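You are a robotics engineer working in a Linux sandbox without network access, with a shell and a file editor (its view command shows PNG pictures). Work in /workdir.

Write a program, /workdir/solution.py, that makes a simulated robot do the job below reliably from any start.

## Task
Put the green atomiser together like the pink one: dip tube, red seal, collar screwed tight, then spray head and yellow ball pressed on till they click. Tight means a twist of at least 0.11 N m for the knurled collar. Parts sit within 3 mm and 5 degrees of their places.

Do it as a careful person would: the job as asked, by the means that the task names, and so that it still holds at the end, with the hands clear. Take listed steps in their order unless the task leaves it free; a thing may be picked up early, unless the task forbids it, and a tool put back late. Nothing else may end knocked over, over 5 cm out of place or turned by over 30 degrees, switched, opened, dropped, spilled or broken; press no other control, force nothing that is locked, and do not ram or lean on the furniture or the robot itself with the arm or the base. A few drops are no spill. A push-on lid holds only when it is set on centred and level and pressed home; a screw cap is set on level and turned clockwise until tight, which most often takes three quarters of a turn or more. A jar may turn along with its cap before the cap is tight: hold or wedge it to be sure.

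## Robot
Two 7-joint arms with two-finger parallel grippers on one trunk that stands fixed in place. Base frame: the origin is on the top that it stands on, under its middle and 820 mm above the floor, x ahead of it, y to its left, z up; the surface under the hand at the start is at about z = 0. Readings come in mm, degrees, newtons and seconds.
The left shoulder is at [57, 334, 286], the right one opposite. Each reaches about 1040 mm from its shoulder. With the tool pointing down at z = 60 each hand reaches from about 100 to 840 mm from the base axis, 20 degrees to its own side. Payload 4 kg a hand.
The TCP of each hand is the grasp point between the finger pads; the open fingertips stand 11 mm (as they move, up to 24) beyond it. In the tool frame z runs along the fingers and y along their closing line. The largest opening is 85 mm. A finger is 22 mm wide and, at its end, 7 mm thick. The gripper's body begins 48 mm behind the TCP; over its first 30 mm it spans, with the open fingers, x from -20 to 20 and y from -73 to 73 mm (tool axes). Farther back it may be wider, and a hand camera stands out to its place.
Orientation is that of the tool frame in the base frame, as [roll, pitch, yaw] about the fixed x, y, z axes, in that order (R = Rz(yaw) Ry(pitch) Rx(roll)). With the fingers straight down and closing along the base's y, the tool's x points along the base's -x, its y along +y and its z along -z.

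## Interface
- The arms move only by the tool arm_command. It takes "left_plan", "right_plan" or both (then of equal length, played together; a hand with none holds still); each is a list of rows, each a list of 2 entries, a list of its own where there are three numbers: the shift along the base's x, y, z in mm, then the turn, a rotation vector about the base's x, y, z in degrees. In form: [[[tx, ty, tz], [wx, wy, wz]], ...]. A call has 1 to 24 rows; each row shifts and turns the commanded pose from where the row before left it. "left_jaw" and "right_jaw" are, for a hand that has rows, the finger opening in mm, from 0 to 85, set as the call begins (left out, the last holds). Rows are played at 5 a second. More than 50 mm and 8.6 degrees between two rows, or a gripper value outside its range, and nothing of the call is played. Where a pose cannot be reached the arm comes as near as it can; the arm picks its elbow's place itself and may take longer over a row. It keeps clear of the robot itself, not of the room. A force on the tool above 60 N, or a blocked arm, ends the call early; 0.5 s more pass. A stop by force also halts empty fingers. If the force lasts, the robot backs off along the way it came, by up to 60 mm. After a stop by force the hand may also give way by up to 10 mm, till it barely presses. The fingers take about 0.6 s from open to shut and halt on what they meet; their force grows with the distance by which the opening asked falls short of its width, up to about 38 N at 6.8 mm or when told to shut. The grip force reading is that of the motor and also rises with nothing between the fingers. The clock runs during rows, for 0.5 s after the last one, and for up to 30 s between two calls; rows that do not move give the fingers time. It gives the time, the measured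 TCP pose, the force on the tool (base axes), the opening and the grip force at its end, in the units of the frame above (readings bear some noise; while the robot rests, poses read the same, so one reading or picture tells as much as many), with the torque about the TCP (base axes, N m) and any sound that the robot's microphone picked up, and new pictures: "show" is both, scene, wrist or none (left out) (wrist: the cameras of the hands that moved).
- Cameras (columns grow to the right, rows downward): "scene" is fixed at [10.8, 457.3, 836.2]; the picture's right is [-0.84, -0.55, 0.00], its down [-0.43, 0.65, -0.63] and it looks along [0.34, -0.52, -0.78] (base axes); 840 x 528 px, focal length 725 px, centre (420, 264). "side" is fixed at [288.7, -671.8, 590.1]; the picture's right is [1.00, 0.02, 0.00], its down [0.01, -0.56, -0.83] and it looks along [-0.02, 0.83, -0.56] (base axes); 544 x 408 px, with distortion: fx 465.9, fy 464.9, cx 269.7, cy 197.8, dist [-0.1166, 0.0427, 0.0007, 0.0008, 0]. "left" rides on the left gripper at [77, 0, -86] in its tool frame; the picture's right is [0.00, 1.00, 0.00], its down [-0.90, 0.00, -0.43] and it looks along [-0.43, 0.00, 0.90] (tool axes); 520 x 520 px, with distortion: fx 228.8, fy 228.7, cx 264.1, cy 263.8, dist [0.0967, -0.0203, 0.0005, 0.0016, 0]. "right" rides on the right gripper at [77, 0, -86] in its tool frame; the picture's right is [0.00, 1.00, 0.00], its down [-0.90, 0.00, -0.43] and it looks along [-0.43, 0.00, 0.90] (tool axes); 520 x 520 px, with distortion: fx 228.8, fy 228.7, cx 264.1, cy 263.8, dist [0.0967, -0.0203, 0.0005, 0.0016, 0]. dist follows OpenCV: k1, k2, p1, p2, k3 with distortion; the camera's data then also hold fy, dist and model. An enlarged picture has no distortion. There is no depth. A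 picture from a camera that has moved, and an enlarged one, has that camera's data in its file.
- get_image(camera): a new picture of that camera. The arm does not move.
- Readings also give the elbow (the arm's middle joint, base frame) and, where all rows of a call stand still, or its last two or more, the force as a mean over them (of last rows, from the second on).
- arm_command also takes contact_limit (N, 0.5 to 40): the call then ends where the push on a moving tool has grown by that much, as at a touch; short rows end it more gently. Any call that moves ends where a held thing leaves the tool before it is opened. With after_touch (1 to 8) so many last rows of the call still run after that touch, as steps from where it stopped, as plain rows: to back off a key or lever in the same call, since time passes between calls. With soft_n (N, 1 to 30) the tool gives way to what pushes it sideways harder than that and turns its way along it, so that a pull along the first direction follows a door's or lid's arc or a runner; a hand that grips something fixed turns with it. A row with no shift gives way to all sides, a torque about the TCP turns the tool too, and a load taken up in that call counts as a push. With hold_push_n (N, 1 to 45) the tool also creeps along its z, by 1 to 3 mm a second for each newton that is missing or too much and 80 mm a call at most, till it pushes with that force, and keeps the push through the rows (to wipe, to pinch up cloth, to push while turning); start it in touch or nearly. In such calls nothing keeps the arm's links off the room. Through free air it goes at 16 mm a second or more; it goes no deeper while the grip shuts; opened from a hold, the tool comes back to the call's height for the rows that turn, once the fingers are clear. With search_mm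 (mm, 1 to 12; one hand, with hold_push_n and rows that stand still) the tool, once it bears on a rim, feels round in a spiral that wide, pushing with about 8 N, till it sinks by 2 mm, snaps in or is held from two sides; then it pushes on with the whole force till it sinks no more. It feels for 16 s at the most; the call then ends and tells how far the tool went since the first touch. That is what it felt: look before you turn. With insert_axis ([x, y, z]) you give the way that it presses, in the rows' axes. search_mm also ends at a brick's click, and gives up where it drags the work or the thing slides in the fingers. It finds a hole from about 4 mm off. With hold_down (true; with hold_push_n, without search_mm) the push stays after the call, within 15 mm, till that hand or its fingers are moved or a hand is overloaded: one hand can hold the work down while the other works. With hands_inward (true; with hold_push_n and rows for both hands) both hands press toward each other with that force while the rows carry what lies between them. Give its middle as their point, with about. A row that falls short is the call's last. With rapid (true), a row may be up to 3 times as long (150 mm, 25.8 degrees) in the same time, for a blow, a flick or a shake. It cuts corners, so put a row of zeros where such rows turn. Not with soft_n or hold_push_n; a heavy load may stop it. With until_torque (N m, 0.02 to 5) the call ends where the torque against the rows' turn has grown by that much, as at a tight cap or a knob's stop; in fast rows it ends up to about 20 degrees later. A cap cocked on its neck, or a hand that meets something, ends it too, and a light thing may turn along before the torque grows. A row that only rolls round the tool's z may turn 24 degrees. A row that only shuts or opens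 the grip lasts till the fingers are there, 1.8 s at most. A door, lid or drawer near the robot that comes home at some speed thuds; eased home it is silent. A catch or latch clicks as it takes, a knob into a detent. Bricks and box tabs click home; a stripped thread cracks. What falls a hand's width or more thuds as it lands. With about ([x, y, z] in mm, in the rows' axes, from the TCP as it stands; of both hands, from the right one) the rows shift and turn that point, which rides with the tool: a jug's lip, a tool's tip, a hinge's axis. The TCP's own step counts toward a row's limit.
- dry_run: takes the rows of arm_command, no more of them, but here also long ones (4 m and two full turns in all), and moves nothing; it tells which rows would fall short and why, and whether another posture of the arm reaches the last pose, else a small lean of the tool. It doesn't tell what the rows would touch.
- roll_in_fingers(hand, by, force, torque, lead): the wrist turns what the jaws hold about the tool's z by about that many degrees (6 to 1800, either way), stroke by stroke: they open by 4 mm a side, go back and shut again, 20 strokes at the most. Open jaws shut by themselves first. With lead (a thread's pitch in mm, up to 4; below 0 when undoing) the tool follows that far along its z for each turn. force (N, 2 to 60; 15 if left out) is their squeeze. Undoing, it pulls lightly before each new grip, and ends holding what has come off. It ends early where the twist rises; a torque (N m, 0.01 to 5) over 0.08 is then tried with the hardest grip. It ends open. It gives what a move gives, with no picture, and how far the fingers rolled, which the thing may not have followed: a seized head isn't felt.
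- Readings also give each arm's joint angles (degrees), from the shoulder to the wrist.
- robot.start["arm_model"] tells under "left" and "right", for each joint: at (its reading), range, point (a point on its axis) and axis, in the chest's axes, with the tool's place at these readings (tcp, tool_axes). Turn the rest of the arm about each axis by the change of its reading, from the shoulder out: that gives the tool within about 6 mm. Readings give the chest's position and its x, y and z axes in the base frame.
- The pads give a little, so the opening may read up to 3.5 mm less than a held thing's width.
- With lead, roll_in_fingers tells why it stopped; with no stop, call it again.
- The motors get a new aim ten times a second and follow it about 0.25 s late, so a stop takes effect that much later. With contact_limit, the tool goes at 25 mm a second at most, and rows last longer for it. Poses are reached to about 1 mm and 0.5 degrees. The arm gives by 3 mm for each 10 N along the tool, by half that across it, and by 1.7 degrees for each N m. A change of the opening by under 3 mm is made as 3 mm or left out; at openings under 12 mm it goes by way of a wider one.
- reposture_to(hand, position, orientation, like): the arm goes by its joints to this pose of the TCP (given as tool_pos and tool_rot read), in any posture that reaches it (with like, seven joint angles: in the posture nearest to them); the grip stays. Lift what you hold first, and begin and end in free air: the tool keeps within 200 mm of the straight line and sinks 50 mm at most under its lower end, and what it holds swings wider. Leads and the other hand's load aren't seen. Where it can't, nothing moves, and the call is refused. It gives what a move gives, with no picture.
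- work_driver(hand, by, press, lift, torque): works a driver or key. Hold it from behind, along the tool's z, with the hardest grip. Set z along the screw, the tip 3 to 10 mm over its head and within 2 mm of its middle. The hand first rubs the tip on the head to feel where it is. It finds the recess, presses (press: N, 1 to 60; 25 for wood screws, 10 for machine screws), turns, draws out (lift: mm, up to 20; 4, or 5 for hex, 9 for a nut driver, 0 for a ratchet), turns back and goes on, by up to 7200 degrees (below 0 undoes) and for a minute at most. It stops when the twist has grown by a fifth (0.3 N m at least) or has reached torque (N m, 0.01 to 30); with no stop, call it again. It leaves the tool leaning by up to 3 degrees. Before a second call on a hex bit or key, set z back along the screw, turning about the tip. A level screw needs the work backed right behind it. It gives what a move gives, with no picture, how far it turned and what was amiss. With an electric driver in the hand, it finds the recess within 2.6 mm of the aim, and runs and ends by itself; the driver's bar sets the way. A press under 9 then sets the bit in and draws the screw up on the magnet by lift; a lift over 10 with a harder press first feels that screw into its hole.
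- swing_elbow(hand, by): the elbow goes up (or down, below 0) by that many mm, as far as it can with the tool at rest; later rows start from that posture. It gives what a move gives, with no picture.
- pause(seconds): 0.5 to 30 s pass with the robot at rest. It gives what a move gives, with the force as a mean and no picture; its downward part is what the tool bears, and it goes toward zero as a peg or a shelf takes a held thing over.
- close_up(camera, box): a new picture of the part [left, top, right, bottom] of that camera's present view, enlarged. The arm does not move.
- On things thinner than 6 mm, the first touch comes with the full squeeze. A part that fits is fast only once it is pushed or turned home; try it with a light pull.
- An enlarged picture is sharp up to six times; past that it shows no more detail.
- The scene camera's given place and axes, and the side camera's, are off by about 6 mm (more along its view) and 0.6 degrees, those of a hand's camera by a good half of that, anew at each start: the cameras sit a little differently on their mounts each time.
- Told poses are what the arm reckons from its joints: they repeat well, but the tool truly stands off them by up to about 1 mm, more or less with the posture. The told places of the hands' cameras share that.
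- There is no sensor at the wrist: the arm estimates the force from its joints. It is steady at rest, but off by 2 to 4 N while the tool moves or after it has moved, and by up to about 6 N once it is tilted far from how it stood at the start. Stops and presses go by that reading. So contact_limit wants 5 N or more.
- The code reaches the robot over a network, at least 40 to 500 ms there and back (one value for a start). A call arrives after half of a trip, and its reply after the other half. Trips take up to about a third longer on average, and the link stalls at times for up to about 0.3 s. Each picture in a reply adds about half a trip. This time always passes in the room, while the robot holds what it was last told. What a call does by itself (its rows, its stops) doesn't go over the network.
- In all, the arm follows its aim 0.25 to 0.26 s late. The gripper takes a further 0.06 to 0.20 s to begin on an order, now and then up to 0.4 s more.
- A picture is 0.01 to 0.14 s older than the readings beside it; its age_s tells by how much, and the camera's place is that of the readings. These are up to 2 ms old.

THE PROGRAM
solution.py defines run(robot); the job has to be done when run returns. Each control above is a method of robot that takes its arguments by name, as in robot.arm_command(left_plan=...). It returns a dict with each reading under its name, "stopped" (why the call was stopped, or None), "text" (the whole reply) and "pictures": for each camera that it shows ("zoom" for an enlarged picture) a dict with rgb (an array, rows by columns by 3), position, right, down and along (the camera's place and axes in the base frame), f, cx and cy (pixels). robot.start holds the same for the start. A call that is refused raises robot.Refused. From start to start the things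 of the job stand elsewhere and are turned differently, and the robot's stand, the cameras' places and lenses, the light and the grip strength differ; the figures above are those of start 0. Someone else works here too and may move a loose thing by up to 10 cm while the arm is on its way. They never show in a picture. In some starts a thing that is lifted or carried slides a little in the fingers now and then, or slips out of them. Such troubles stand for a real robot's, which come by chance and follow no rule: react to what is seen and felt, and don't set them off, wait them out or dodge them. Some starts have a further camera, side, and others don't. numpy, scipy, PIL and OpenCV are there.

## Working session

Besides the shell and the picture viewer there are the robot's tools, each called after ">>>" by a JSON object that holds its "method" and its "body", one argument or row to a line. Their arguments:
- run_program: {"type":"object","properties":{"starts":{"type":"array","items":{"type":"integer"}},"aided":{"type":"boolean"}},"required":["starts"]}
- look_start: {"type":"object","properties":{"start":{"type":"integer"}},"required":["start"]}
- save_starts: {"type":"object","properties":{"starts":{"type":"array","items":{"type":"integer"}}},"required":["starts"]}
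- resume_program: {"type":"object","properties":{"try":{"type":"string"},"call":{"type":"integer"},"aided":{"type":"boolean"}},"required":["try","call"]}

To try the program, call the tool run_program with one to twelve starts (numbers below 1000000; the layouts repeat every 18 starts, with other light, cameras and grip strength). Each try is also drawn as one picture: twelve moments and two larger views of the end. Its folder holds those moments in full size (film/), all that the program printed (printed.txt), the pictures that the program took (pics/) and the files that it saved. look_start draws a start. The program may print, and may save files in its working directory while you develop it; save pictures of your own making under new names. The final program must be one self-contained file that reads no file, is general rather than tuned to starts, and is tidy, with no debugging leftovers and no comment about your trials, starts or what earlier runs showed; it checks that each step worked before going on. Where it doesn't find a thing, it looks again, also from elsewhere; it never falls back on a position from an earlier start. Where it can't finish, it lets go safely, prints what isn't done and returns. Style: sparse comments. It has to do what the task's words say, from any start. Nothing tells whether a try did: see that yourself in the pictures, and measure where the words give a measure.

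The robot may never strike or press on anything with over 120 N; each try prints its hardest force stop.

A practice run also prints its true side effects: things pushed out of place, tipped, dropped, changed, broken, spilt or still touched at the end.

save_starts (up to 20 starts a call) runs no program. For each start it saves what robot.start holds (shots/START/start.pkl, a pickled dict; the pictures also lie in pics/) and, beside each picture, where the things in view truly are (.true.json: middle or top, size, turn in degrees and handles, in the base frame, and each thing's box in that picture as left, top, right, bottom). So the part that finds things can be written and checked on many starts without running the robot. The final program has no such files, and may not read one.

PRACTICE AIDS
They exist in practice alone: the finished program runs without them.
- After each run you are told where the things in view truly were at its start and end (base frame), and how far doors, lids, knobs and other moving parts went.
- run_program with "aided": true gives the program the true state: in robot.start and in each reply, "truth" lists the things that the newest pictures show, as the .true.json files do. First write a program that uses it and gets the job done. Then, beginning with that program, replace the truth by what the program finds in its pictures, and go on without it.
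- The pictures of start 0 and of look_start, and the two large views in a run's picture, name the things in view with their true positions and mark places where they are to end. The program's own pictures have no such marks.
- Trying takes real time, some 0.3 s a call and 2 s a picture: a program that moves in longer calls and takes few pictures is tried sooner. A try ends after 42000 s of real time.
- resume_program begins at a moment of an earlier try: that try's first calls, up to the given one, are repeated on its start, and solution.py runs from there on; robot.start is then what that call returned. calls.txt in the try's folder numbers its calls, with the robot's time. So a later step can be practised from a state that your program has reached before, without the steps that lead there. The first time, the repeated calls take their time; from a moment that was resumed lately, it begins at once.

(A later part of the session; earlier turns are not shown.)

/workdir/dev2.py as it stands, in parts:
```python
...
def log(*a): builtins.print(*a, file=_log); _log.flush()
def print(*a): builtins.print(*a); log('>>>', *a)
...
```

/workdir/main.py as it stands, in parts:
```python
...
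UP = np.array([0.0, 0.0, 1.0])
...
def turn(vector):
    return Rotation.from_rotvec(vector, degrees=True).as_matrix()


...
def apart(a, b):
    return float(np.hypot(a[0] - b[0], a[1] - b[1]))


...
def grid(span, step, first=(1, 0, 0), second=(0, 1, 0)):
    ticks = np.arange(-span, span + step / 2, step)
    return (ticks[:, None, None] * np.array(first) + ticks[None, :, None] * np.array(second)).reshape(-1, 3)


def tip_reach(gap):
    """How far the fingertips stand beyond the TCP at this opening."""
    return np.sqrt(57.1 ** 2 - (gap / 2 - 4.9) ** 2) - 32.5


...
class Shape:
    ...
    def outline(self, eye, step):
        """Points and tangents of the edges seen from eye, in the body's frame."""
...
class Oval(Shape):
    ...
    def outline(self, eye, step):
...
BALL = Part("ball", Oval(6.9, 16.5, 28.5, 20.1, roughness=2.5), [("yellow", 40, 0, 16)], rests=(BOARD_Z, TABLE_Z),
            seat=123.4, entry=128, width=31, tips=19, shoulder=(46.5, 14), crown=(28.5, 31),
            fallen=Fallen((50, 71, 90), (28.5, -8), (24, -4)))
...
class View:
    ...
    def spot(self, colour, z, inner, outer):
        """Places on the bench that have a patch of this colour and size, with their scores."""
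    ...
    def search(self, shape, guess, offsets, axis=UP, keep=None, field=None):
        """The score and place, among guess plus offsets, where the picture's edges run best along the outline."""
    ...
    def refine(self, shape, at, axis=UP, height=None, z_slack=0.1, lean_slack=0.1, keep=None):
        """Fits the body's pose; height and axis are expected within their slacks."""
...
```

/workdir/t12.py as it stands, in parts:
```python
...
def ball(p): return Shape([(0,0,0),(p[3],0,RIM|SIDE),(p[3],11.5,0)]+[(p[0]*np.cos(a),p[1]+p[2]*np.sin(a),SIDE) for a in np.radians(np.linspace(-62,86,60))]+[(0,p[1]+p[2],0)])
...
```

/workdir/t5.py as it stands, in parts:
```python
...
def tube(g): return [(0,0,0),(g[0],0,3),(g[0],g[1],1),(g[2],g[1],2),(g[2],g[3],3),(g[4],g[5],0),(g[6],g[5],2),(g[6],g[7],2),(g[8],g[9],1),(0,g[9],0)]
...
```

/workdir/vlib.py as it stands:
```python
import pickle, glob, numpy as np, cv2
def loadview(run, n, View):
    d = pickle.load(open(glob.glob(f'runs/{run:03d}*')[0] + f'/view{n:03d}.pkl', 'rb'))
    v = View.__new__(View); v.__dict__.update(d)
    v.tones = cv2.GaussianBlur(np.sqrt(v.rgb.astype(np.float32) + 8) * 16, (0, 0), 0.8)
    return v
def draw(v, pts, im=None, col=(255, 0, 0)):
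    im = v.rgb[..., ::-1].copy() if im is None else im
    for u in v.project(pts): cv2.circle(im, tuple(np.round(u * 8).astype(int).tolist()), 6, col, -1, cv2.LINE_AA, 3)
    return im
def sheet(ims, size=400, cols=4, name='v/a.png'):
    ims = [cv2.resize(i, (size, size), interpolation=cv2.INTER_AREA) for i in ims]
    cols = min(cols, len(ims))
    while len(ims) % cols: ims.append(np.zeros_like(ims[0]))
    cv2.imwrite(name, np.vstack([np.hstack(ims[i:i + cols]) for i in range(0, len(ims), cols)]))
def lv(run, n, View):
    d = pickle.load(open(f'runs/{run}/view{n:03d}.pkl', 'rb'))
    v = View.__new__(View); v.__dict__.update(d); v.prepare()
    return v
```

```bash
cd /workdir && for s in 028_start62 028_start58 023_start52; do echo $s; awk '/== pick ball/{f=1} f' runs/$s/log.txt | grep -E "^   T|HELD|TOUCH|jaw|fit.*ball" | sed -E 's/  J \[.*//; s/.*(e ball[^;]*).*/    \1/' | cut -c1-150 | head -24; done
```

```text
028_start62
    e ball [230, -211, 36] y-89 t0
   fit v35 ball [ 229.77 -210.48   11.96] tool [  0.52   0.83 203.24] lean [0. 0.] sup 1.00 zs15
   fit v35 ball [ 229.76 -210.48   12.  ] tool [  0.53   0.83 203.2 ] lean [0. 0.] sup 1.00 zs0
#201 344s l  {'jaw': 45.0} [231.2, -210.9, 215.5] y0 F [0, 0, -1] gap 45.6   
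    e ball [230, -211, 36] y-89 t0
   fit v36 ball [ 229.83 -211.05   12.85] tool [-2.41 -0.16 81.84] lean [0. 0.] sup 0.99 zs15
   fit v36 ball [ 230.36 -211.02   12.  ] tool [-2.94 -0.14 82.69] lean [ 0. -0.] sup 0.93 zs0
#209 353s l  {'jaw': 0.0} [230.2, -210.9, 55.1] y0 F [0, -1, 1] gap 29.4   
    e ball [280, -51, 196] y-89 t1
    e ball [280, -52, 169] y-89 t1
   fit v38 ball [282.67 -51.11 146.52] tool [-3.12  0.34 41.57] lean [7. 0.] sup 0.92 HELD
#220 364s l  {'cl': 7} [284.2, -52.0, 174.5] y0 tilt0.2,-7.0 F [0, 0, 1] gap 31.3 TOUCH  
    e ball [281, -52, 196] y-89 t1
    e ball [280, -53, 167] y-89 t7
   fit v40 ball [279.59 -52.72 145.15] tool [-2.85 -0.35 41.1 ] lean [ 6.9 -0.1] sup 0.90 HELD
#230 372s l  {'cl': 7} [284.2, -51.5, 174.6] y0 tilt0.1,-7.0 F [0, 1, 1] gap 31.3 TOUCH  
    e ball [280, -52, 196] y-89 t1
    e ball [279, -52, 167] y-89 t7
   fit v42 ball [278.13 -51.36 145.3 ] tool [-2.22  0.66 41.04] lean [ 7.  -0.1] sup 0.90 HELD
#240 380s l  {'cl': 7} [283.2, -52.3, 174.7] y0 tilt0.3,-7.0 F [-1, 1, 1] gap 31.3 TOUCH  
    e ball [279, -52, 196] y-89 t1
    e ball [282, -52, 167] y-89 t7
   fit v44 ball [282.52 -52.16 144.98] tool [-3.29  0.92 40.52] lean [ 9.8 -0. ] sup 0.94 HELD
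#250 389s l  {'cl': 7} [286.0, -52.0, 168.8] y0 tilt0.2,-6.8 F [1, 0, 2] gap 31.3 TOUCH  
028_start58
    e ball [263, -195, 36] y-83 t0
   fit v36 ball [ 262.06 -194.84   12.17] tool [ -3.13  -3.94 202.41] lean [0. 0.] sup 1.00 zs15
   fit v36 ball [ 262.11 -194.84   12.  ] tool [ -3.18  -3.94 202.59] lean [0. 0.] sup 1.00 zs0
#204 334s l  {'jaw': 45.0} [258.4, -192.2, 214.5] y1 F [-3, 0, 1] gap 44.8   
    e ball [263, -195, 36] y-83 t0
   fit v37 ball [ 262.22 -194.88   12.84] tool [ 0.3  -0.51 81.16] lean [ 0. -0.] sup 0.97 zs15
   fit v37 ball [ 262.68 -194.85   12.01] tool [-0.15 -0.49 82.  ] lean [0. 0.] sup 0.90 zs0
#212 343s l  {'jaw': 0.0} [262.7, -194.5, 55.1] y1 F [-1, -1, 1] gap 30.4   
    e ball [298, -31, 196] y-83 t0
    e ball [298, -31, 169] y-83 t1
   fit v39 ball [300.06 -30.7  146.01] tool [-1.64 -0.33 41.39] lean [5.7 0.1] sup 0.95 HELD
#220 351s l  {'cl': 7} [301.1, -30.7, 168.5] y0 tilt-0.1,-5.3 F [-1, 0, 0] gap 31.6 TOUCH  
#231 360s l  {'jaw': 45.0} [300.5, -30.9, 166.3] y0 tilt0.3,-4.5 F [-1, 0, 0] gap 45.2   
    e ball [299, -32, 147] y-83 t2
   fit v40 ball [298.22 -31.73 124.65] tool [-8.15 -2.37 83.15] lean [ 0.5 -0. ] sup 0.96 zs2.5
#235 364s l  {'jaw': 51.0} [298.1, -30.8, 207.6] y81 F [-3, -1, 0] gap 51.1   
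#238 369s l  {'jaw': 0.0} [296.9, -31.3, 171.3] y81 F [-1, -1, -1] gap 31.6   
#239 370s l  {'jaw': 45.0} [296.9, -31.3, 171.2] y81 F [-2, -1, -1] gap 45.2   
    e ball [298, -32, 147] y-83 t1
   fit v41 ball [297.68 -31.81 124.39] tool [ 0.74 -1.49 86.01] lean [0.1 0.3] sup 0.95 zs2.5
#243 373s l  {'jaw': 51.0} [297.8, -30.4, 210.1] y70 F [-4, -1, 0] gap 51.1   
#246 377s l  {'jaw': 0.0} [296.7, -30.5, 171.5] y70 F [-2, 0, 0] gap 31.6   
#247 378s l  {'jaw': 45.0} [296.7, -30.5, 171.5] y70 F [-2, 0, 0] gap 45.2   
    e ball [298, -32, 147] y-83 t0
023_start52
    e ball [254, -188, 36] y-86 t0
   fit v35 ball [ 254.18 -188.08   11.27] tool [  3.47  -4.28 203.73] lean [0. 0.] sup 1.00 zs15
   fit v35 ball [ 253.98 -188.07   12.  ] tool [  3.68  -4.26 203.01] lean [-0.  0.] sup 1.00 zs0
#199 337s l  {'jaw': 45.0} [258.1, -184.0, 215.0] y0 F [0, 0, 1] gap 44.8   
    e ball [254, -188, 36] y-86 t0
   fit v36 ball [ 254.56 -188.02   13.12] tool [-1.1  -0.73 82.27] lean [ 0. -0.] sup 0.97 zs15
   fit v36 ball [ 255.18 -188.03   12.01] tool [-1.73 -0.74 83.39] lean [ 0. -0.] sup 0.84 zs0
#207 345s l  {'jaw': 0.0} [255.2, -187.7, 55.2] y0 F [-1, -2, 1] gap 30.4   
    e ball [299, -26, 196] y-86 t1
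    e ball [297, -26, 169] y-86 t1
   fit v38 ball [299.72 -24.75 146.68] tool [-2.19  0.44 41.61] lean [ 6.3 -0.1] sup 0.98 HELD
#216 357s l  {'cl': 7} [301.3, -26.3, 168.3] y0 tilt0.3,-5.8 F [0, -1, 1] gap 31.5 TOUCH  
#226 365s l  {'jaw': 45.0} [299.6, -26.3, 166.1] y0 tilt0.3,-6.1 F [0, 0, 1] gap 44.8   
    e ball [298, -27, 147] y-86 t1
   fit v39 ball [297.4  -26.4  123.34] tool [-6.34  0.28 87.58] lean [ 0.5 -0. ] sup 0.98 zs2.5
```

>>> {"method": "look_start", "body": {
  "start": 59
}}

```text
t: 0.0
left_tool_pos: [443.1, 315.1, 338.1]
left_tool_rot: [179.9, 0.0, 180.0]
left_force: [0.0, 0.0, 0.0]
left_ft_torque: [0.0, 0.0, 0.0]
left_finger_gap: 85.3
left_grip_force: 0.0
left_joint angles: [127.5, -43.8, 75.6, 91.2, 42.8, 99.1, 131.2]
left_elbow: [243.1, 550.8, 593.9]
right_tool_pos: [374.8, -33.8, 302.8]
right_tool_rot: [180.0, 0.0, 180.0]
right_force: [0.0, 0.0, 0.0]
right_ft_torque: [0.0, 0.0, 0.0]
right_finger_gap: 85.3
right_grip_force: 0.1
right_joint angles: [38.7, 17.8, -6.1, 86.0, 1.9, 76.3, 135.0]
right_elbow: [163.1, -254.1, 687.1]
chest position: [0.1, -0.3, 285.7]
chest axes: [[1.0, -0.0002, 0.0], [0.0002, 1.0, 0.0], [0.0, 0.0, 1.0]]
pictures: runs/029_start59/pics/000_scene.png, runs/029_start59/pics/000_right.png, runs/029_start59/pics/000_left.png, runs/029_start59/pics/000_side.png
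```

View /workdir/runs/029_start59/pics/000_side.png

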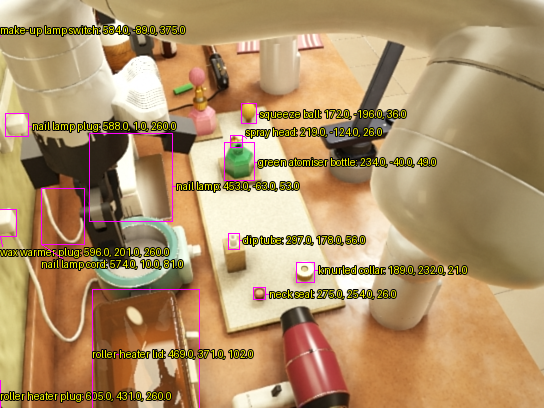

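View /workdir/runs/028_start59/film.png

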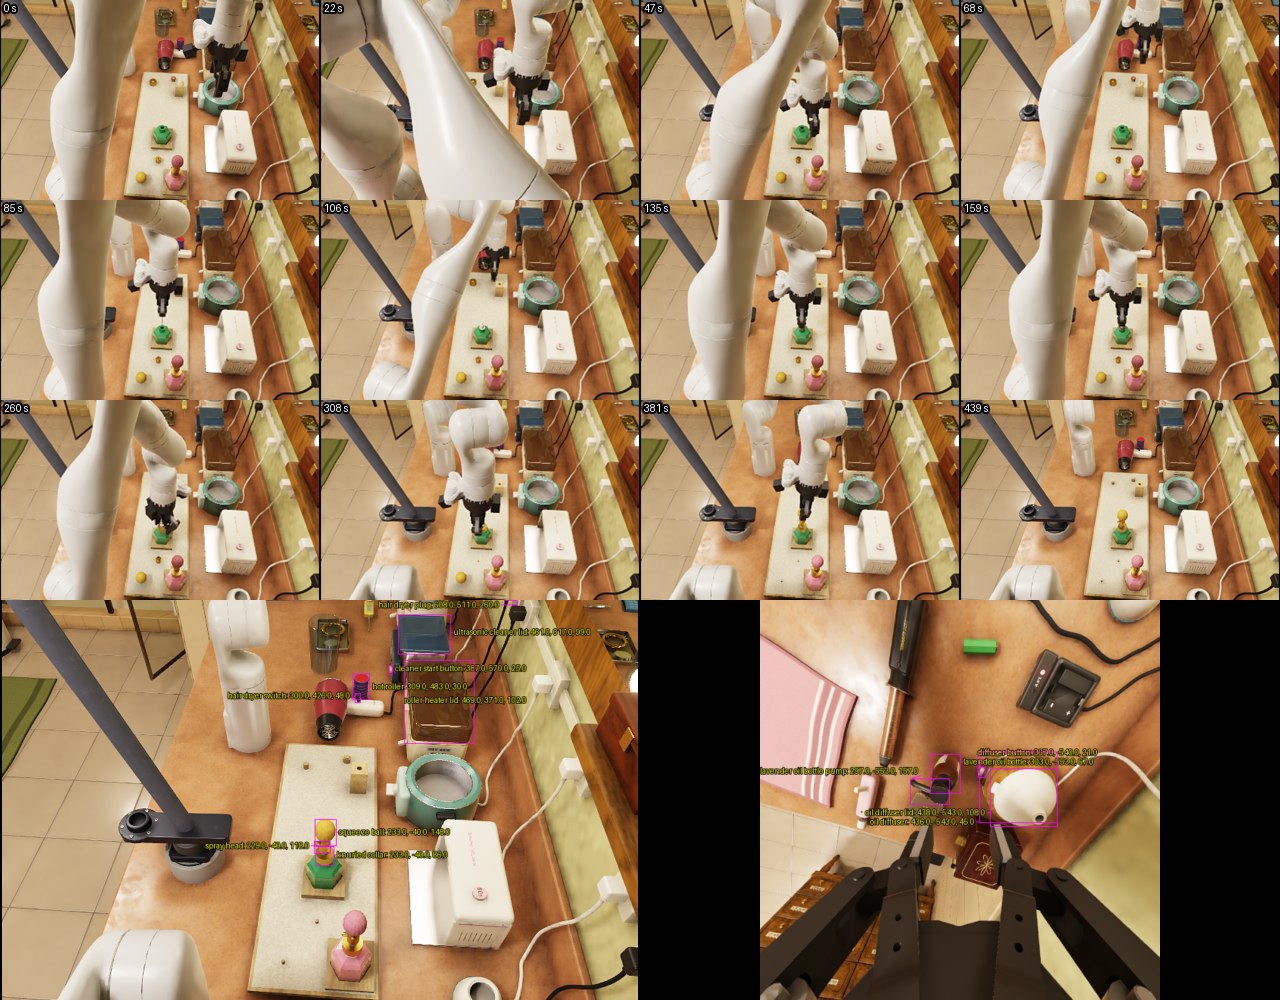

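```bash
cd /workdir && python3 - <<'E'
import cv2, glob
from vlib import sheet
import re
ims=[]
for r,ns in (('028_start62',(38,40)),('028_start58',(39,)),('028_start63',(37,))):
    for n in ns: ims.append(cv2.imread(f'runs/{r}/fit{n:03d}.jpg'))
for r in ('028_start60','028_start61','028_start63','028_start62'):
    L=open(f'runs/{r}/log.txt').read()
    n=int(re.search(r'fit v(\d+) ball',L).group(1)); ims.append(cv2.imread(f'runs/{r}/fit{n:03d}.jpg'))
sheet(ims,400,4)
E
```

```text
(no output)
```

View /workdir/v/a.png

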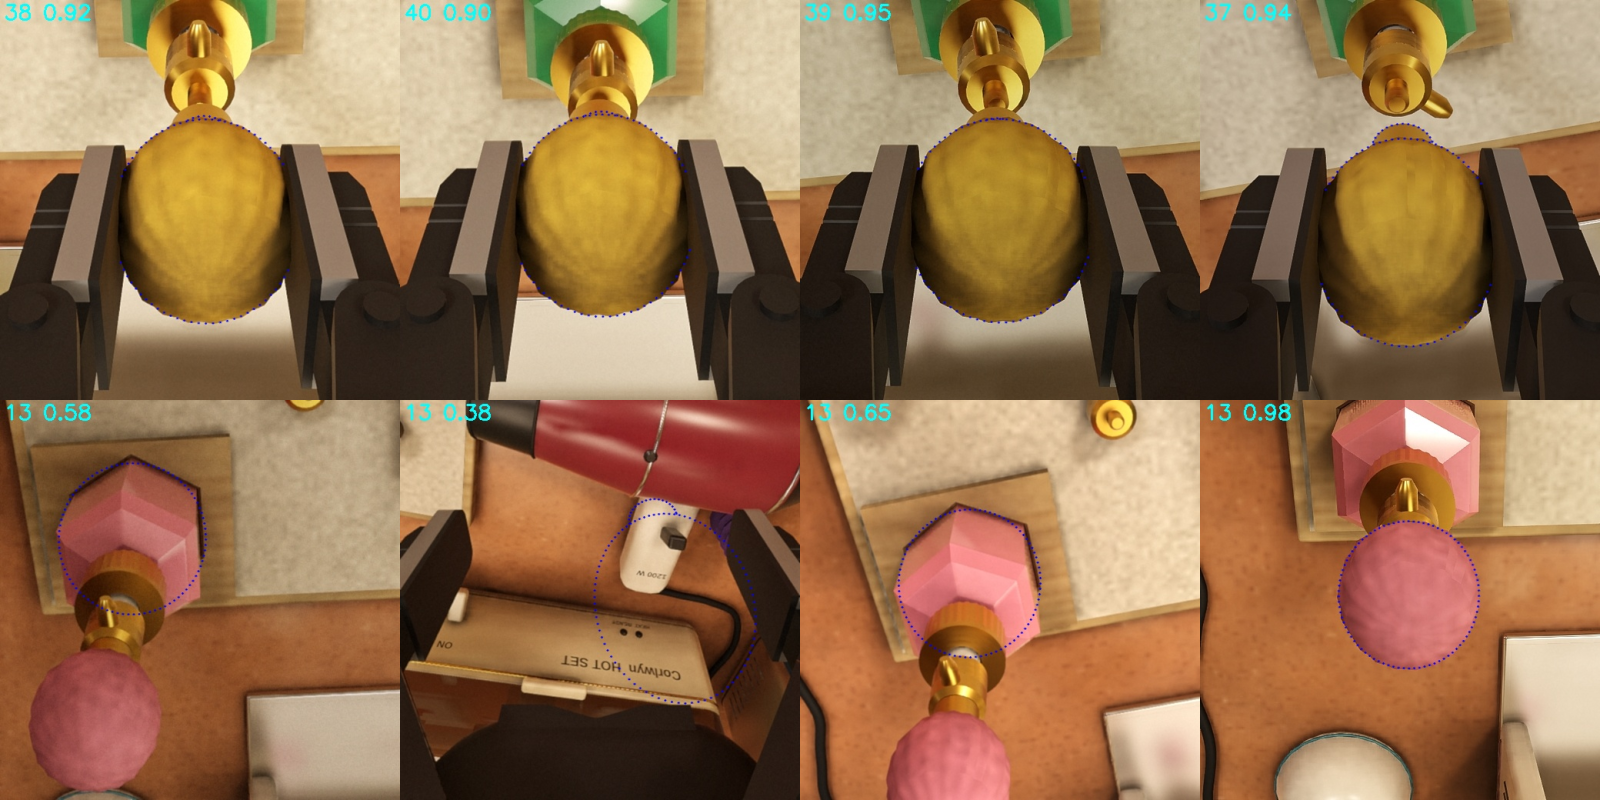

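```bash
cd /workdir && for d in runs/028_start*; do echo -n "$d "; grep -m1 "^   T" $d/log.txt | sed -E 's/.*p tube[^;]* y(-?[0-9]+) .*/truth \1/' | tr '\n' ' '; grep NOZ $d/log.txt | tr -d '\n' | sed 's/   NOZ//g'; echo; done
cat > t30.py <<'E'
import glob,re,sys
exec(open('main.py').read())
from vlib import *
np.set_printoptions(precision=1,suppress=True,linewidth=170)
for d in sorted(glob.glob('runs/02[38]_*')):
    L=open(d+'/log.txt').read()
    T=re.search(r'bottle \[(\d+), (-?\d+), 49\] y(-?\d+)',L); b=np.array([float(T[1]),float(T[2]),0]); yaw=float(T[3])+90
    pink=b+turn(UP*yaw)@[50,-155,0]
    out=[]
    for n in (1,2):
        v=lv(d[5:],n,View)
        for patch in (("pink",55,0,28),("pink",152,0,16)):
            out.append([(round(s,2),int(apart(p,pink))) for s,p in v.spot(*patch)])
    print(d[5:],pink[:2],out)
E
python3 t30.py
```

```text
runs/028_start58 truth -83  187.0 186.9 179.8 187.2
runs/028_start59 truth -92  177.5 178.0 174.2 179.4
runs/028_start60 truth -87  41.8 183.6 40.9
runs/028_start61 truth -102 
runs/028_start62 truth -89  181.1 181.4 180.5
runs/028_start63 truth -78  55.6 191.9 55.3
runs/028_start64 truth -95  174.8 175.6 294.9 190.7 179.1 178.2 177.9
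runs/028_start65 truth -85  183.5 185.5 182.0
023_start40 [ 366.5 -178.8] [[], [], [(0.27, 73), (0.24, 6)], [(0.29, 46), (0.28, 5)]]
023_start41 [ 278.6 -196.7] [[], [], [(0.25, 47), (0.18, 12)], [(0.34, 1), (0.2, 39)]]
023_start46 [ 339.3 -228.8] [[], [], [(0.27, 77), (0.23, 6)], [(0.27, 4), (0.27, 54)]]
023_start47 [ 336.3 -173.1] [[], [], [(0.26, 52), (0.23, 13)], [(0.31, 3), (0.26, 41)]]
023_start48 [ 341.5 -264.4] [[(0.23, 644)], [(0.28, 569)], [(0.21, 7), (0.19, 86)], [(0.27, 64), (0.23, 3)]]
023_start49 [ 367.9 -162.9] [[], [], [(0.26, 63), (0.23, 8)], [(0.3, 1), (0.27, 46)]]
023_start50 [ 355.3 -221.8] [[], [], [(0.26, 81), (0.22, 7)], [(0.28, 3), (0.28, 53)]]
023_start52 [ 357.7 -177.1] [[], [], [(0.23, 65), (0.22, 8)], [(0.3, 3), (0.28, 44)]]
023_start53 [ 331.5 -246.4] [[(0.19, 641)], [(0.22, 563)], [(0.26, 81), (0.19, 10)], [(0.28, 1), (0.25, 57)]]
023_start54 [ 328.9 -245.5] [[(0.25, 644)], [(0.3, 562)], [(0.27, 81), (0.24, 9), (0.15, 25)], [(0.28, 57), (0.27, 6)]]
023_start55 [ 384.9 -152.9] [[], [], [(0.25, 11), (0.2, 62)], [(0.34, 6), (0.3, 51)]]
023_start57 [ 386.9 -183.9] [[], [], [(0.23, 12), (0.18, 67)], [(0.28, 5), (0.28, 56)]]
028_start58 [ 366.5 -178.8] [[], [], [(0.28, 62), (0.23, 12)], [(0.31, 2), (0.27, 50)]]
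028_start59 [ 278.6 -196.7] [[], [], [(0.25, 49), (0.18, 16)], [(0.33, 1), (0.21, 40)]]
028_start60 [ 351.  -179.2] [[], [], [(0.26, 68), (0.26, 6)], [(0.32, 41), (0.3, 6)]]
028_start61 [ 306.7 -265. ] [[(0.23, 655)], [(0.28, 574)], [(0.21, 5)], [(0.26, 58)]]
028_start62 [ 334.7 -206.1] [[], [], [(0.27, 69), (0.22, 7)], [(0.29, 4), (0.26, 44)]]
028_start63 [ 396.1 -129.2] [[(0.23, 39)], [(0.3, 127)], [(0.32, 11)], [(0.36, 53), (0.34, 3)]]
028_start64 [ 339.3 -228.8] [[], [], [(0.25, 67), (0.21, 16)], [(0.29, 10), (0.26, 58)]]
028_start65 [ 336.3 -173.1] [[], [], [(0.24, 50), (0.21, 12)], [(0.31, 3), (0.24, 42)]]
```

```bash
cd /workdir && for s in 64 59; do awk '/== straighten spray/{f=1} /== pick ball/{f=0} f' runs/028_start$s/log.txt | grep -E "NOZ|jaw': (0|32)|^   T" -A1 | grep -vE "^--|fit v" | sed -E 's/  J \[.*//; s/.*(y head[^;]*).*(bottle.*)/    \1 \2/' | cut -c1-130; done; awk '/Starting over: the spray head slipped/{f=1} /== set_on spray/{if(f&&c++>0)f=0} f' runs/028_start64/log.txt | sed -E 's/  J \[.*//; s/.*(y head[^;]*).*/    \1/' | grep -v spot | cut -c1-130 | head -90
```

```text
   NOZ 190.7
#261 461s r   [308.2, -70.8, 170.8] y-98 F [-1, 2, -1] gap 32.5   
#264 465s r  {'jaw': 0.0} [303.3, -70.3, 149.6] y-97 F [1, 1, -1] gap 6.0   
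#265 466s r   [303.2, -70.6, 149.4] y-113 F [-1, 2, 0] gap 6.0   
#266 467s r  {'jaw': 32.0} [303.2, -70.6, 149.3] y-113 F [0, 2, 0] gap 32.0   
#267 468s r   [303.8, -70.0, 174.1] y-113 F [-2, 2, -1] gap 32.0   
    y head [299, -70, 118] y-93 t1 bottle [303, -70, 49] y-98 t0
   NOZ 179.1
#269 470s r   [303.3, -70.9, 174.2] y-127 F [-2, 1, -1] gap 32.0   
#273 475s r  {'jaw': 0.0} [302.7, -70.3, 150.4] y-126 F [0, 2, -2] gap 6.0   
#274 476s r   [302.8, -70.4, 150.4] y-130 F [-1, 1, -1] gap 6.0   
#275 477s r  {'jaw': 32.0} [302.8, -70.4, 150.3] y-130 F [-1, 1, -1] gap 32.0   
#276 478s r   [301.7, -70.9, 174.8] y-130 F [0, 1, -2] gap 32.0   
    y head [299, -70, 118] y-93 t1 bottle [303, -70, 49] y-98 t0
   NOZ 178.2
#278 480s r   [302.8, -70.2, 174.3] y-109 F [-2, 2, -1] gap 32.0   
#282 485s r  {'jaw': 0.0} [302.8, -70.5, 149.8] y-109 F [-1, 2, -1] gap 5.6   
#283 486s r   [302.8, -70.5, 149.8] y-112 F [1, 1, 0] gap 6.0   
#284 487s r  {'jaw': 32.0} [302.8, -70.4, 149.7] y-112 F [0, 2, 0] gap 32.0   
#285 488s r   [302.5, -70.7, 175.0] y-112 F [-1, 2, -1] gap 32.0   
    y head [298, -70, 118] y-93 t0 bottle [303, -70, 49] y-98 t0
   NOZ 177.9
   NOZ 174.2
#183 351s l   [234.1, -37.7, 173.6] y-12 F [0, 0, -2] gap 32.4  ['stops so far: 1, the hardest at 90 N'] 
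#186 355s l  {'jaw': 0.0} [234.6, -40.4, 149.7] y-12 F [1, 1, 0] gap 5.9  ['stops so far: 1, the hardest at 90 N'] 
#187 356s l   [234.1, -40.1, 149.6] y-9 F [0, 1, -1] gap 5.9  ['stops so far: 1, the hardest at 90 N'] 
#188 358s l  {'jaw': 32.0} [234.3, -40.4, 149.6] y-9 F [0, 0, -1] gap 32.1  ['stops so far: 1, the hardest at 90 N'] 
#189 359s l   [234.6, -40.7, 174.3] y-9 F [-1, 1, -2] gap 32.1  ['stops so far: 1, the hardest at 90 N'] 
    y head [229, -40, 118] y-90 t3 bottle [234, -40, 49] y-91 t0
   NOZ 179.4
    y head slipped out of the fingers.
    y head
#150 301s l  {'jaw': 85.0} [329.5, 151.4, 267.9] y-0 F [1, 0, 1] gap 85.2  ['heard: thud'] 
    y head [275, -146, 19] y-33 t90
#152 304s l  {'jaw': 85.0} [329.0, -99.1, 267.6] y-0 F [1, 1, 1] gap 85.2   
    y head [275, -146, 19] y-33 t90
#154 306s l   [279.2, -143.7, 212.8] y-0 F [0, 0, 3] gap 85.2   
    y head [275, -146, 19] y-33 t90
    y head [ 282.64 -120.74   17.63] tool [ -2.34  23.99 195.06] lean [-0.  0.] sup 0.15 zs15
    y head [ 284.48 -119.95   12.  ] tool [ -4.14  24.82 200.7 ] lean [ 0. -0.] sup 0.11 zs0
   LYING v33 [ 286.16 -136.83   20.99] tilt 90 b-123 sup 0.87
    y head
#156 310s l  {'jaw': 32.0} [279.3, -143.6, 212.9] y-0 F [0, 0, 3] gap 32.5   
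   dry 237 [-0.  0. -0.] True
#158 312s l   [279.1, -144.7, 212.9] y147 F [1, 0, 2] gap 32.5   
#159 315s l   [287.0, -134.3, 213.1] y236 F [1, 0, 1] gap 32.5   
#160 316s l   [286.7, -134.4, 213.2] y236 F [1, -1, 1] gap 32.5   
#161 322s l  {'cl': 7} [287.2, -133.9, 74.5] y236 F [1, 2, 2] gap 32.5   
    y head [275, -146, 19] y-33 t90
    y head [ 285.35 -136.71   20.99] tool [-3.27  0.29 53.52] lean [-31.8 -47.7] sup 0.89 zs2.5
#163 324s l   [285.5, -135.9, 74.9] y236 F [1, 1, 2] gap 32.5   
#164 325s l   [286.3, -135.0, 74.6] y236 F [2, 0, 2] gap 32.5   
#165 327s l  {'cl': 7} [285.7, -135.0, 41.2] y236 F [2, 0, 2] gap 32.5   
#166 328s l  {'jaw': 0.0} [286.1, -135.5, 42.4] y236 F [2, 0, 2] gap 18.0   
#167 329s l   [286.0, -135.4, 62.5] y236 F [1, 1, 1] gap 18.0   
#168 331s l   [286.1, -135.3, 212.5] y236 F [0, 1, 2] gap 18.0   
#169 334s l   [303.0, 60.3, 213.5] y175 F [0, 1, 2] gap 17.7   
#170 336s l   [302.8, 61.3, 54.1] y175 F [1, 0, 1] gap 17.7   
#171 338s l  {'cl': 7} [302.9, 60.7, 43.2] y175 F [0, 1, 2] gap 17.7 TOUCH  
#172 339s l  {'jaw': 32.0} [302.9, 60.5, 43.1] y175 F [0, 0, 1] gap 32.5   
    y head had fallen over and now lies in the open.
    y head
#173 340s l   [302.6, 61.1, 215.0] y175 F [0, 0, 2] gap 32.5   
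#174 343s l   [301.2, 60.1, 214.5] y90 F [2, 0, 3] gap 32.5   
#175 346s l  {'jaw': 85.0} [328.3, 151.0, 269.8] y-0 F [1, 0, 1] gap 85.2   
    y head [288, 67, 19] y-95 t90
#177 349s l  {'jaw': 85.0} [328.4, -98.6, 270.5] y-0 F [1, 1, 1] gap 85.2   
    y head [288, 67, 19] y-95 t90
#179 354s l   [328.9, 540.2, 269.9] y70 F [2, 0, 2] gap 85.2   
#180 359s r   [291.5, 58.6, 215.3] y-0 F [-1, 2, -1] gap 45.2   
    y head [288, 67, 19] y-95 t90
    y head [293.99  62.37  13.09] tool [ -3.19   4.13 202.19] lean [ 0. -0.] sup 0.40 zs15
    y head [294.26  62.33  12.  ] tool [ -3.47   4.09 203.28] lean [ 0. -0.] sup 0.39 zs0
   LYING v37 [301.37  61.81  20.9 ] tilt 90 b174 sup 0.86
    y head
#182 363s r  {'jaw': 32.0} [290.4, 59.5, 215.2] y0 F [-1, 1, -1] gap 32.0   
   dry -186 [ -5. -50.   0.] True
#184 365s r   [290.5, 59.7, 215.4] y-96 F [-2, 1, -2] gap 32.0   
#185 368s r   [281.3, 62.8, 215.8] y-186 F [-2, 1, 0] gap 32.0   
#186 370s r   [281.2, 63.3, 215.5] y-186 tilt0.1,-49.8 F [-2, 0, -1] gap 32.0   
#187 372s r   [281.7, 63.1, 76.3] y-185 tilt-0.3,-50.2 F [0, 1, 0] gap 32.0   
    y head [288, 67, 19] y-95 t90
    y head [301.62  61.99  21.34] tool [-29.46  -1.    50.5 ] lean [-57.    5.4] sup 0.88 zs2.5
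#189 373s r   [282.2, 63.9, 77.1] y-185 tilt-0.3,-50.1 F [0, 1, -1] gap 32.0   
#190 374s r   [283.0, 63.2, 76.9] y-185 tilt-0.3,-50.1 F [-1, 2, -2] gap 32.0   
#191 376s r   [282.3, 63.8, 77.2] y-185 tilt-0.2,-50.1 F [-1, 2, -1] gap 32.0   
#192 376s r   [282.5, 63.5, 76.9] y-185 tilt-0.3,-50.1 F [-1, 2, 0] gap 32.0   
#193 378s r   [282.4, 63.7, 76.9] y-185 tilt-0.3,-50.1 F [-1, 2, -1] gap 32.0   
#194 379s r   [283.9, 63.6, 76.7] y-185 tilt-0.3,-50.1 F [-2, 1, 0] gap 32.0   
#195 381s r  {'cl': 7} [283.0, 64.3, 41.4] y-185 tilt-0.2,-50.1 F [0, 1, -1] gap 32.0   
#196 382s r  {'jaw': 0.0} [283.2, 64.0, 41.4] y-185 tilt-0.2,-50.1 F [0, 1, -1] gap 18.0   
#197 383s r   [283.2, 63.6, 61.5] y-185 tilt-0.3,-50.1 F [-1, 1, -1] gap 18.0   
#198 385s r   [282.9, 63.1, 216.3] y-185 tilt-0.2,-50.1 F [0, 0, -2] gap 18.0   
#199 387s r   [283.2, 64.4, 216.8] y-185 F [-1, 2, -1] gap 18.0   
#200 389s r   [283.4, 63.8, 216.1] y-95 F [-2, 1, -1] gap 18.0   
#201 392s r   [301.0, 59.5, 215.8] y-5 F [-2, 2, -2] gap 18.0   
#202 394s r   [281.4, 60.7, 71.7] y-5 tilt0.1,39.6 F [-1, 0, -1] gap 18.0   
    y head [303, 55, 67] y21 t0
    y head [301.54  59.18  53.09] tool [-3.7   0.29 27.21] lean [-36.7   0. ] sup 0.95 HELD
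#204 395s r   [281.6, 60.7, 45.4] y-5 tilt0.1,39.6 F [-1, 1, -1] gap 18.0   
#205 397s r  {'cl': 7} [281.0, 60.9, 37.6] y-5 tilt0.1,39.6 F [-2, 1, 0] gap 18.0 TOUCH  
#206 398s r  {'jaw': 32.0} [281.1, 60.8, 37.5] y-5 tilt0.1,39.6 F [-1, 0, 0] gap 31.6   
    y head has been stood up.
    y head
#207 399s r   [280.8, 60.3, 215.3] y-5 tilt0.0,39.6 F [-2, 2, -2] gap 31.6   
#208 401s r   [281.3, 61.5, 215.0] y-5 F [-1, 1, -2] gap 31.6   
#209 402s r  {'jaw': 85.0} [328.3, 149.2, 269.6] y0 F [-1, 2, -1] gap 85.2   
    y head [303, 55, 26] y25 t0
#211 405s r  {'jaw': 85.0} [328.3, -100.9, 269.8] y0 F [0, 2, -1] gap 85.2   
    y head [303, 55, 26] y25 t0
#213 407s r   [298.8, 55.3, 214.0] y0 F [-2, 0, -1] gap 85.2   
    y head [303, 55, 26] y25 t0
    y head [301.03  58.29  12.06] tool [ -2.95   3.68 201.92] lean [0. 0.] sup 0.97 zs15
    y head [301.05  58.29  12.  ] tool [ -2.96   3.68 201.98] lean [0. 0.] sup 0.97 zs0
   NOZ 294.9
#215 409s r  {'jaw': 32.0} [299.1, 54.9, 214.3] y0 F [-2, 0, -1] gap 32.5   
   dry -245 [0. 0. 0.] True
#217 412s r   [299.0, 55.1, 214.5] y-155 F [-1, 1, -1] gap 32.5   
#218 415s r   [299.5, 58.0, 215.1] y-245 F [0, 1, -2] gap 32.5   
#219 416s r   [300.3, 57.3, 73.6] y-245 F [-2, 1, -2] gap 32.5   
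```

```bash
cd /workdir && cat > t31.py <<'E'
import glob,re,sys
exec(open('main.py').read())
from vlib import *
np.set_printoptions(precision=1,suppress=True,linewidth=170)
def keeper(v):
    def keep(points):
        local, lens = (points - v.tool_at) @ v.tool_axes, (v.eye - v.tool_at) @ v.tool_axes
        beyond = local[:, 2] - tip_reach(v.gap)
        crossing = local[:, 0] + (lens[0] - local[:, 0]) * beyond / (local[:, 2] - lens[2])
        return (np.abs(local[:, 1]) < v.gap / 2 - 0.7) | ((beyond > 0) & (crossing > 11.5))
    return keep
ims=[]
for d in sorted(glob.glob('runs/02[38]_*')):
    L=open(d+'/log.txt').read()
    m=re.search(r'fit v(\d+) ball.*HELD',L)
    if not m: continue
    v=lv(d[5:],int(m[1]),View); keep=keeper(v); shape=BALL.shape
    guess=v.tool_at+v.tool_axes@[0,0,43]; offsets=grid(8,.3,v.tool_axes[:,0],v.tool_axes[:,2])
    out=''
    for t in (0,-7,7):
        ax=turn(t*v.tool_axes[:,1])@-v.tool_axes[:,2]
        s,at=v.search(shape,guess,offsets,ax,keep)
        f=v.refine(shape,at,ax,guess[2],z_slack=2.5,lean_slack=2.5,keep=keep)
        n=len(v.outline(shape,f.at,f.axis,.7,keep)[0])
        out+=f' | {s:.2f} {((f.at-v.tool_at)@v.tool_axes)[::2]} l{np.degrees(f.axis@v.tool_axes)[0]:.0f} {f.support:.2f} {f.support*n:.0f}'
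        if t==0: ims.append(draw(v,v.outline(shape,f.at,f.axis,1.2,keep)[0]))
    print(d[9:],out)
sheet(ims[-8:],400,4)
E
python3 t31.py
```

```text
start40  | 0.62 [ 1.  42.4] l-0 0.92 123 | 0.67 [-1.6 41.2] l6 0.92 111 | 0.44 [ 2.8 43.3] l-6 0.72 103
start41  | 0.67 [ 0.2 42.4] l-0 0.98 132 | 0.71 [-1.9 41. ] l6 0.98 118 | 0.50 [ 2.4 43.4] l-6 0.83 119
start46  | 0.51 [ 0.8 42.8] l-1 0.98 131 | 0.53 [-1.8 41.5] l6 0.95 114 | 0.40 [ 2.5 43.6] l-6 0.78 111
start48  | 0.55 [ 0.6 42.6] l-0 0.96 128 | 0.61 [-1.7 41.3] l6 0.93 112 | 0.40 [ 2.6 43.5] l-6 0.78 113
start49  | 0.65 [ 0.9 42.4] l0 0.97 130 | 0.72 [-1.2 41.1] l6 0.98 116 | 0.45 [ 3.4 43.3] l-7 0.83 120
start50  | 0.57 [ 0.9 42.9] l-1 0.96 128 | 0.57 [-1.7 41.4] l6 0.94 113 | 0.40 [ 2.9 43.7] l-7 0.76 109
start52  | 0.65 [ 0.2 43. ] l-0 0.96 126 | 0.71 [-2.1 41.6] l6 0.99 116 | 0.47 [ 2.1 43.9] l-6 0.83 116
start53  | 0.69 [ 0.1 42.8] l-1 0.97 129 | 0.72 [-2.5 41.4] l6 0.95 113 | 0.50 [ 2.2 43.5] l-6 0.77 110
start54  | 0.64 [ 0.3 42.3] l-0 0.95 129 | 0.62 [-2.4 40.9] l7 0.92 114 | 0.47 [ 2.4 43.2] l-7 0.75 109
start55  | 0.60 [ 0.7 43.8] l-0 0.98 129 | 0.67 [-1.5 42.4] l6 0.97 112 | 0.39 [ 2.8 44.7] l-6 0.80 113
start57  | 0.56 [ 1.2 43.1] l-0 0.97 130 | 0.62 [-1.2 41.8] l6 0.97 116 | 0.39 [ 3.2 44. ] l-6 0.77 110
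start58  | 0.64 [ 0.7 42.7] l-1 0.97 126 | 0.69 [-1.7 41.3] l6 0.98 111 | 0.47 [ 2.6 43.6] l-6 0.82 112
start59  | 0.61 [ 0.4 42.7] l-0 0.93 127 | 0.68 [-2.2 41.5] l7 0.92 114 | 0.43 [ 2.2 43.5] l-6 0.76 111
start60  | 0.57 [-0.3 41.9] l-0 0.90 124 | 0.61 [-3.  40.6] l7 0.89 112 | 0.43 [ 1.9 43. ] l-7 0.74 109
start62  | 0.63 [-0.4 43. ] l-0 0.96 125 | 0.67 [-3.1 41.6] l7 0.92 107 | 0.44 [ 1.6 44. ] l-7 0.72 102
start63  | 0.66 [-2.8 41.2] l-0 0.94 123 | 0.63 [-5.4 39.7] l7 0.91 108 | 0.52 [-0.7 42.3] l-7 0.73 103
start64  | 0.66 [ 0.5 42.7] l-0 0.97 130 | 0.70 [-1.9 41.3] l6 0.95 114 | 0.47 [ 2.6 43.7] l-7 0.78 111
start65  | 0.67 [ 0.7 42.6] l-0 0.97 131 | 0.73 [-1.8 41.3] l6 0.95 115 | 0.45 [ 2.7 43.6] l-6 0.76 109
```

View /workdir/v/a.png

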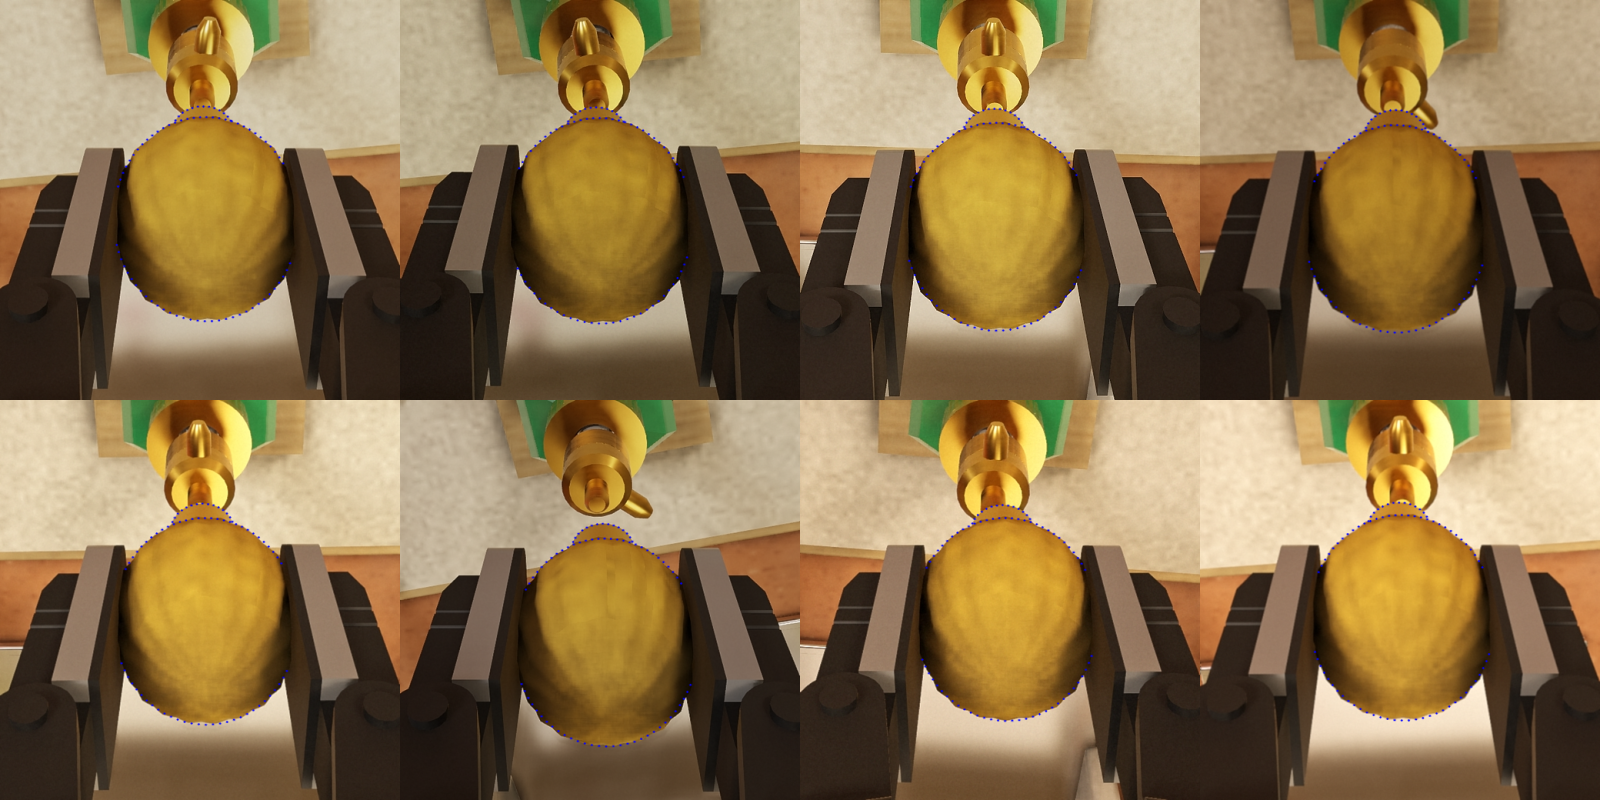

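```bash
cd /workdir && awk '/DROP/{f=1} f' runs/027_start4/log.txt | sed -E 's/  J \[.*//; s/.*(p tube[^;]*).*/    \1/' | grep -E "LYING|TOUCH|dry|DROP|tube \[|>>>" | cut -c1-140 | head -40; grep -m1 "^   T" runs/027_start4/log.txt | cut -c1-60; python3 - <<'E'
import cv2,re
from vlib import sheet
L=open('/workdir/runs/027_start4/log.txt').read()
ns=[int(n) for n in re.findall(r'fit v(\d+) dip tube.*zs2.5',L)]
sheet([cv2.imread(f'/workdir/runs/027_start4/fit{n:03d}.jpg') for n in ns[:3]],500,3,'/workdir/v/a.png')
E
```

```text
>>> Starting over: test drop.
    p tube [341, 139, 19] y-47 t82
    p tube [341, 139, 19] y-47 t82
    p tube [341, 139, 19] y-47 t82
    p tube [315.48 183.15  70.  ] tool [  0.96  17.91 144.77] lean [-0.  0.] sup 0.16 zs0
    p tube [341, 139, 19] y-47 t82
    p tube [336.1  131.38  70.  ] tool [ 14.   -19.18 144.8 ] lean [-0.  0.] sup 0.11 zs0
    p tube [341, 139, 19] y-47 t82
   LYING v20 [350.38 149.59  20.29] tilt 82 b48 sup 0.86
   dry 48 [ 6. -5. -0.] True
    p tube [341, 139, 19] y-47 t82
    p tube [350.12 149.11  20.96] tool [19.68 -0.05 54.23] lean [38.2 41.9] sup 0.83 zs2.5
#68 102s r  {'cl': 7} [357.7, 157.2, 54.3] y48 tilt-0.2,8.0 F [0, -1, 1] gap 26.0 TOUCH  
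    p tube [340, 139, 19] y-47 t82
    p tube [340, 139, 19] y-47 t82
    p tube [340, 139, 19] y-47 t82
    p tube [314.1  183.28  70.  ] tool [ -0.88  18.18 143.54] lean [-0. -0.] sup 0.15 zs0
    p tube [340, 139, 19] y-47 t82
    p tube [335.34 132.31  70.  ] tool [ 15.68 -19.39 144.84] lean [-0.  0.] sup 0.11 zs0
    p tube [340, 139, 19] y-47 t82
   LYING v26 [349.68 149.96  20.44] tilt 82 b48 sup 0.84
   dry 48 [ 6. -5. -0.] True
    p tube [340, 139, 19] y-47 t82
    p tube [349.28 149.37  21.25] tool [20.   -0.03 53.3 ] lean [38.1 42. ] sup 0.81 zs2.5
#87 134s r  {'cl': 7} [357.1, 157.9, 54.9] y48 tilt-0.2,7.9 F [2, -4, 1] gap 26.0 TOUCH  
    p tube [339, 139, 19] y-47 t82
    p tube [339, 139, 19] y-47 t82
    p tube [339, 139, 19] y-47 t82
    p tube [314.24 183.74  70.  ] tool [ -0.2   16.29 145.09] lean [-0. -0.] sup 0.17 zs0
    p tube [339, 139, 19] y-47 t82
    p tube [334.65 132.55  70.  ] tool [ 14.49 -19.76 144.8 ] lean [-0.  0.] sup 0.10 zs0
    p tube [339, 139, 19] y-47 t82
   LYING v32 [348.41 150.5   20.38] tilt 82 b48 sup 0.85
   dry 48 [ 6. -5. -0.] True
    p tube [339, 139, 19] y-47 t82
    p tube [348.46 149.78  21.08] tool [20.48  0.28 52.83] lean [37.9 42.2] sup 0.77 zs2.5
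#107 169s r  {'cl': 7} [356.5, 157.9, 54.3] y48 tilt-0.2,7.7 F [3, -3, 2] gap 26.4 TOUCH  
    p tube [338, 139, 19] y-47 t82
    p tube [338, 139, 19] y-47 t82
    p tube [338, 139, 19] y-47 t82
   T p tube [325, 194, 56] y-83 t0; k seal [291, 266, 26] y-
```

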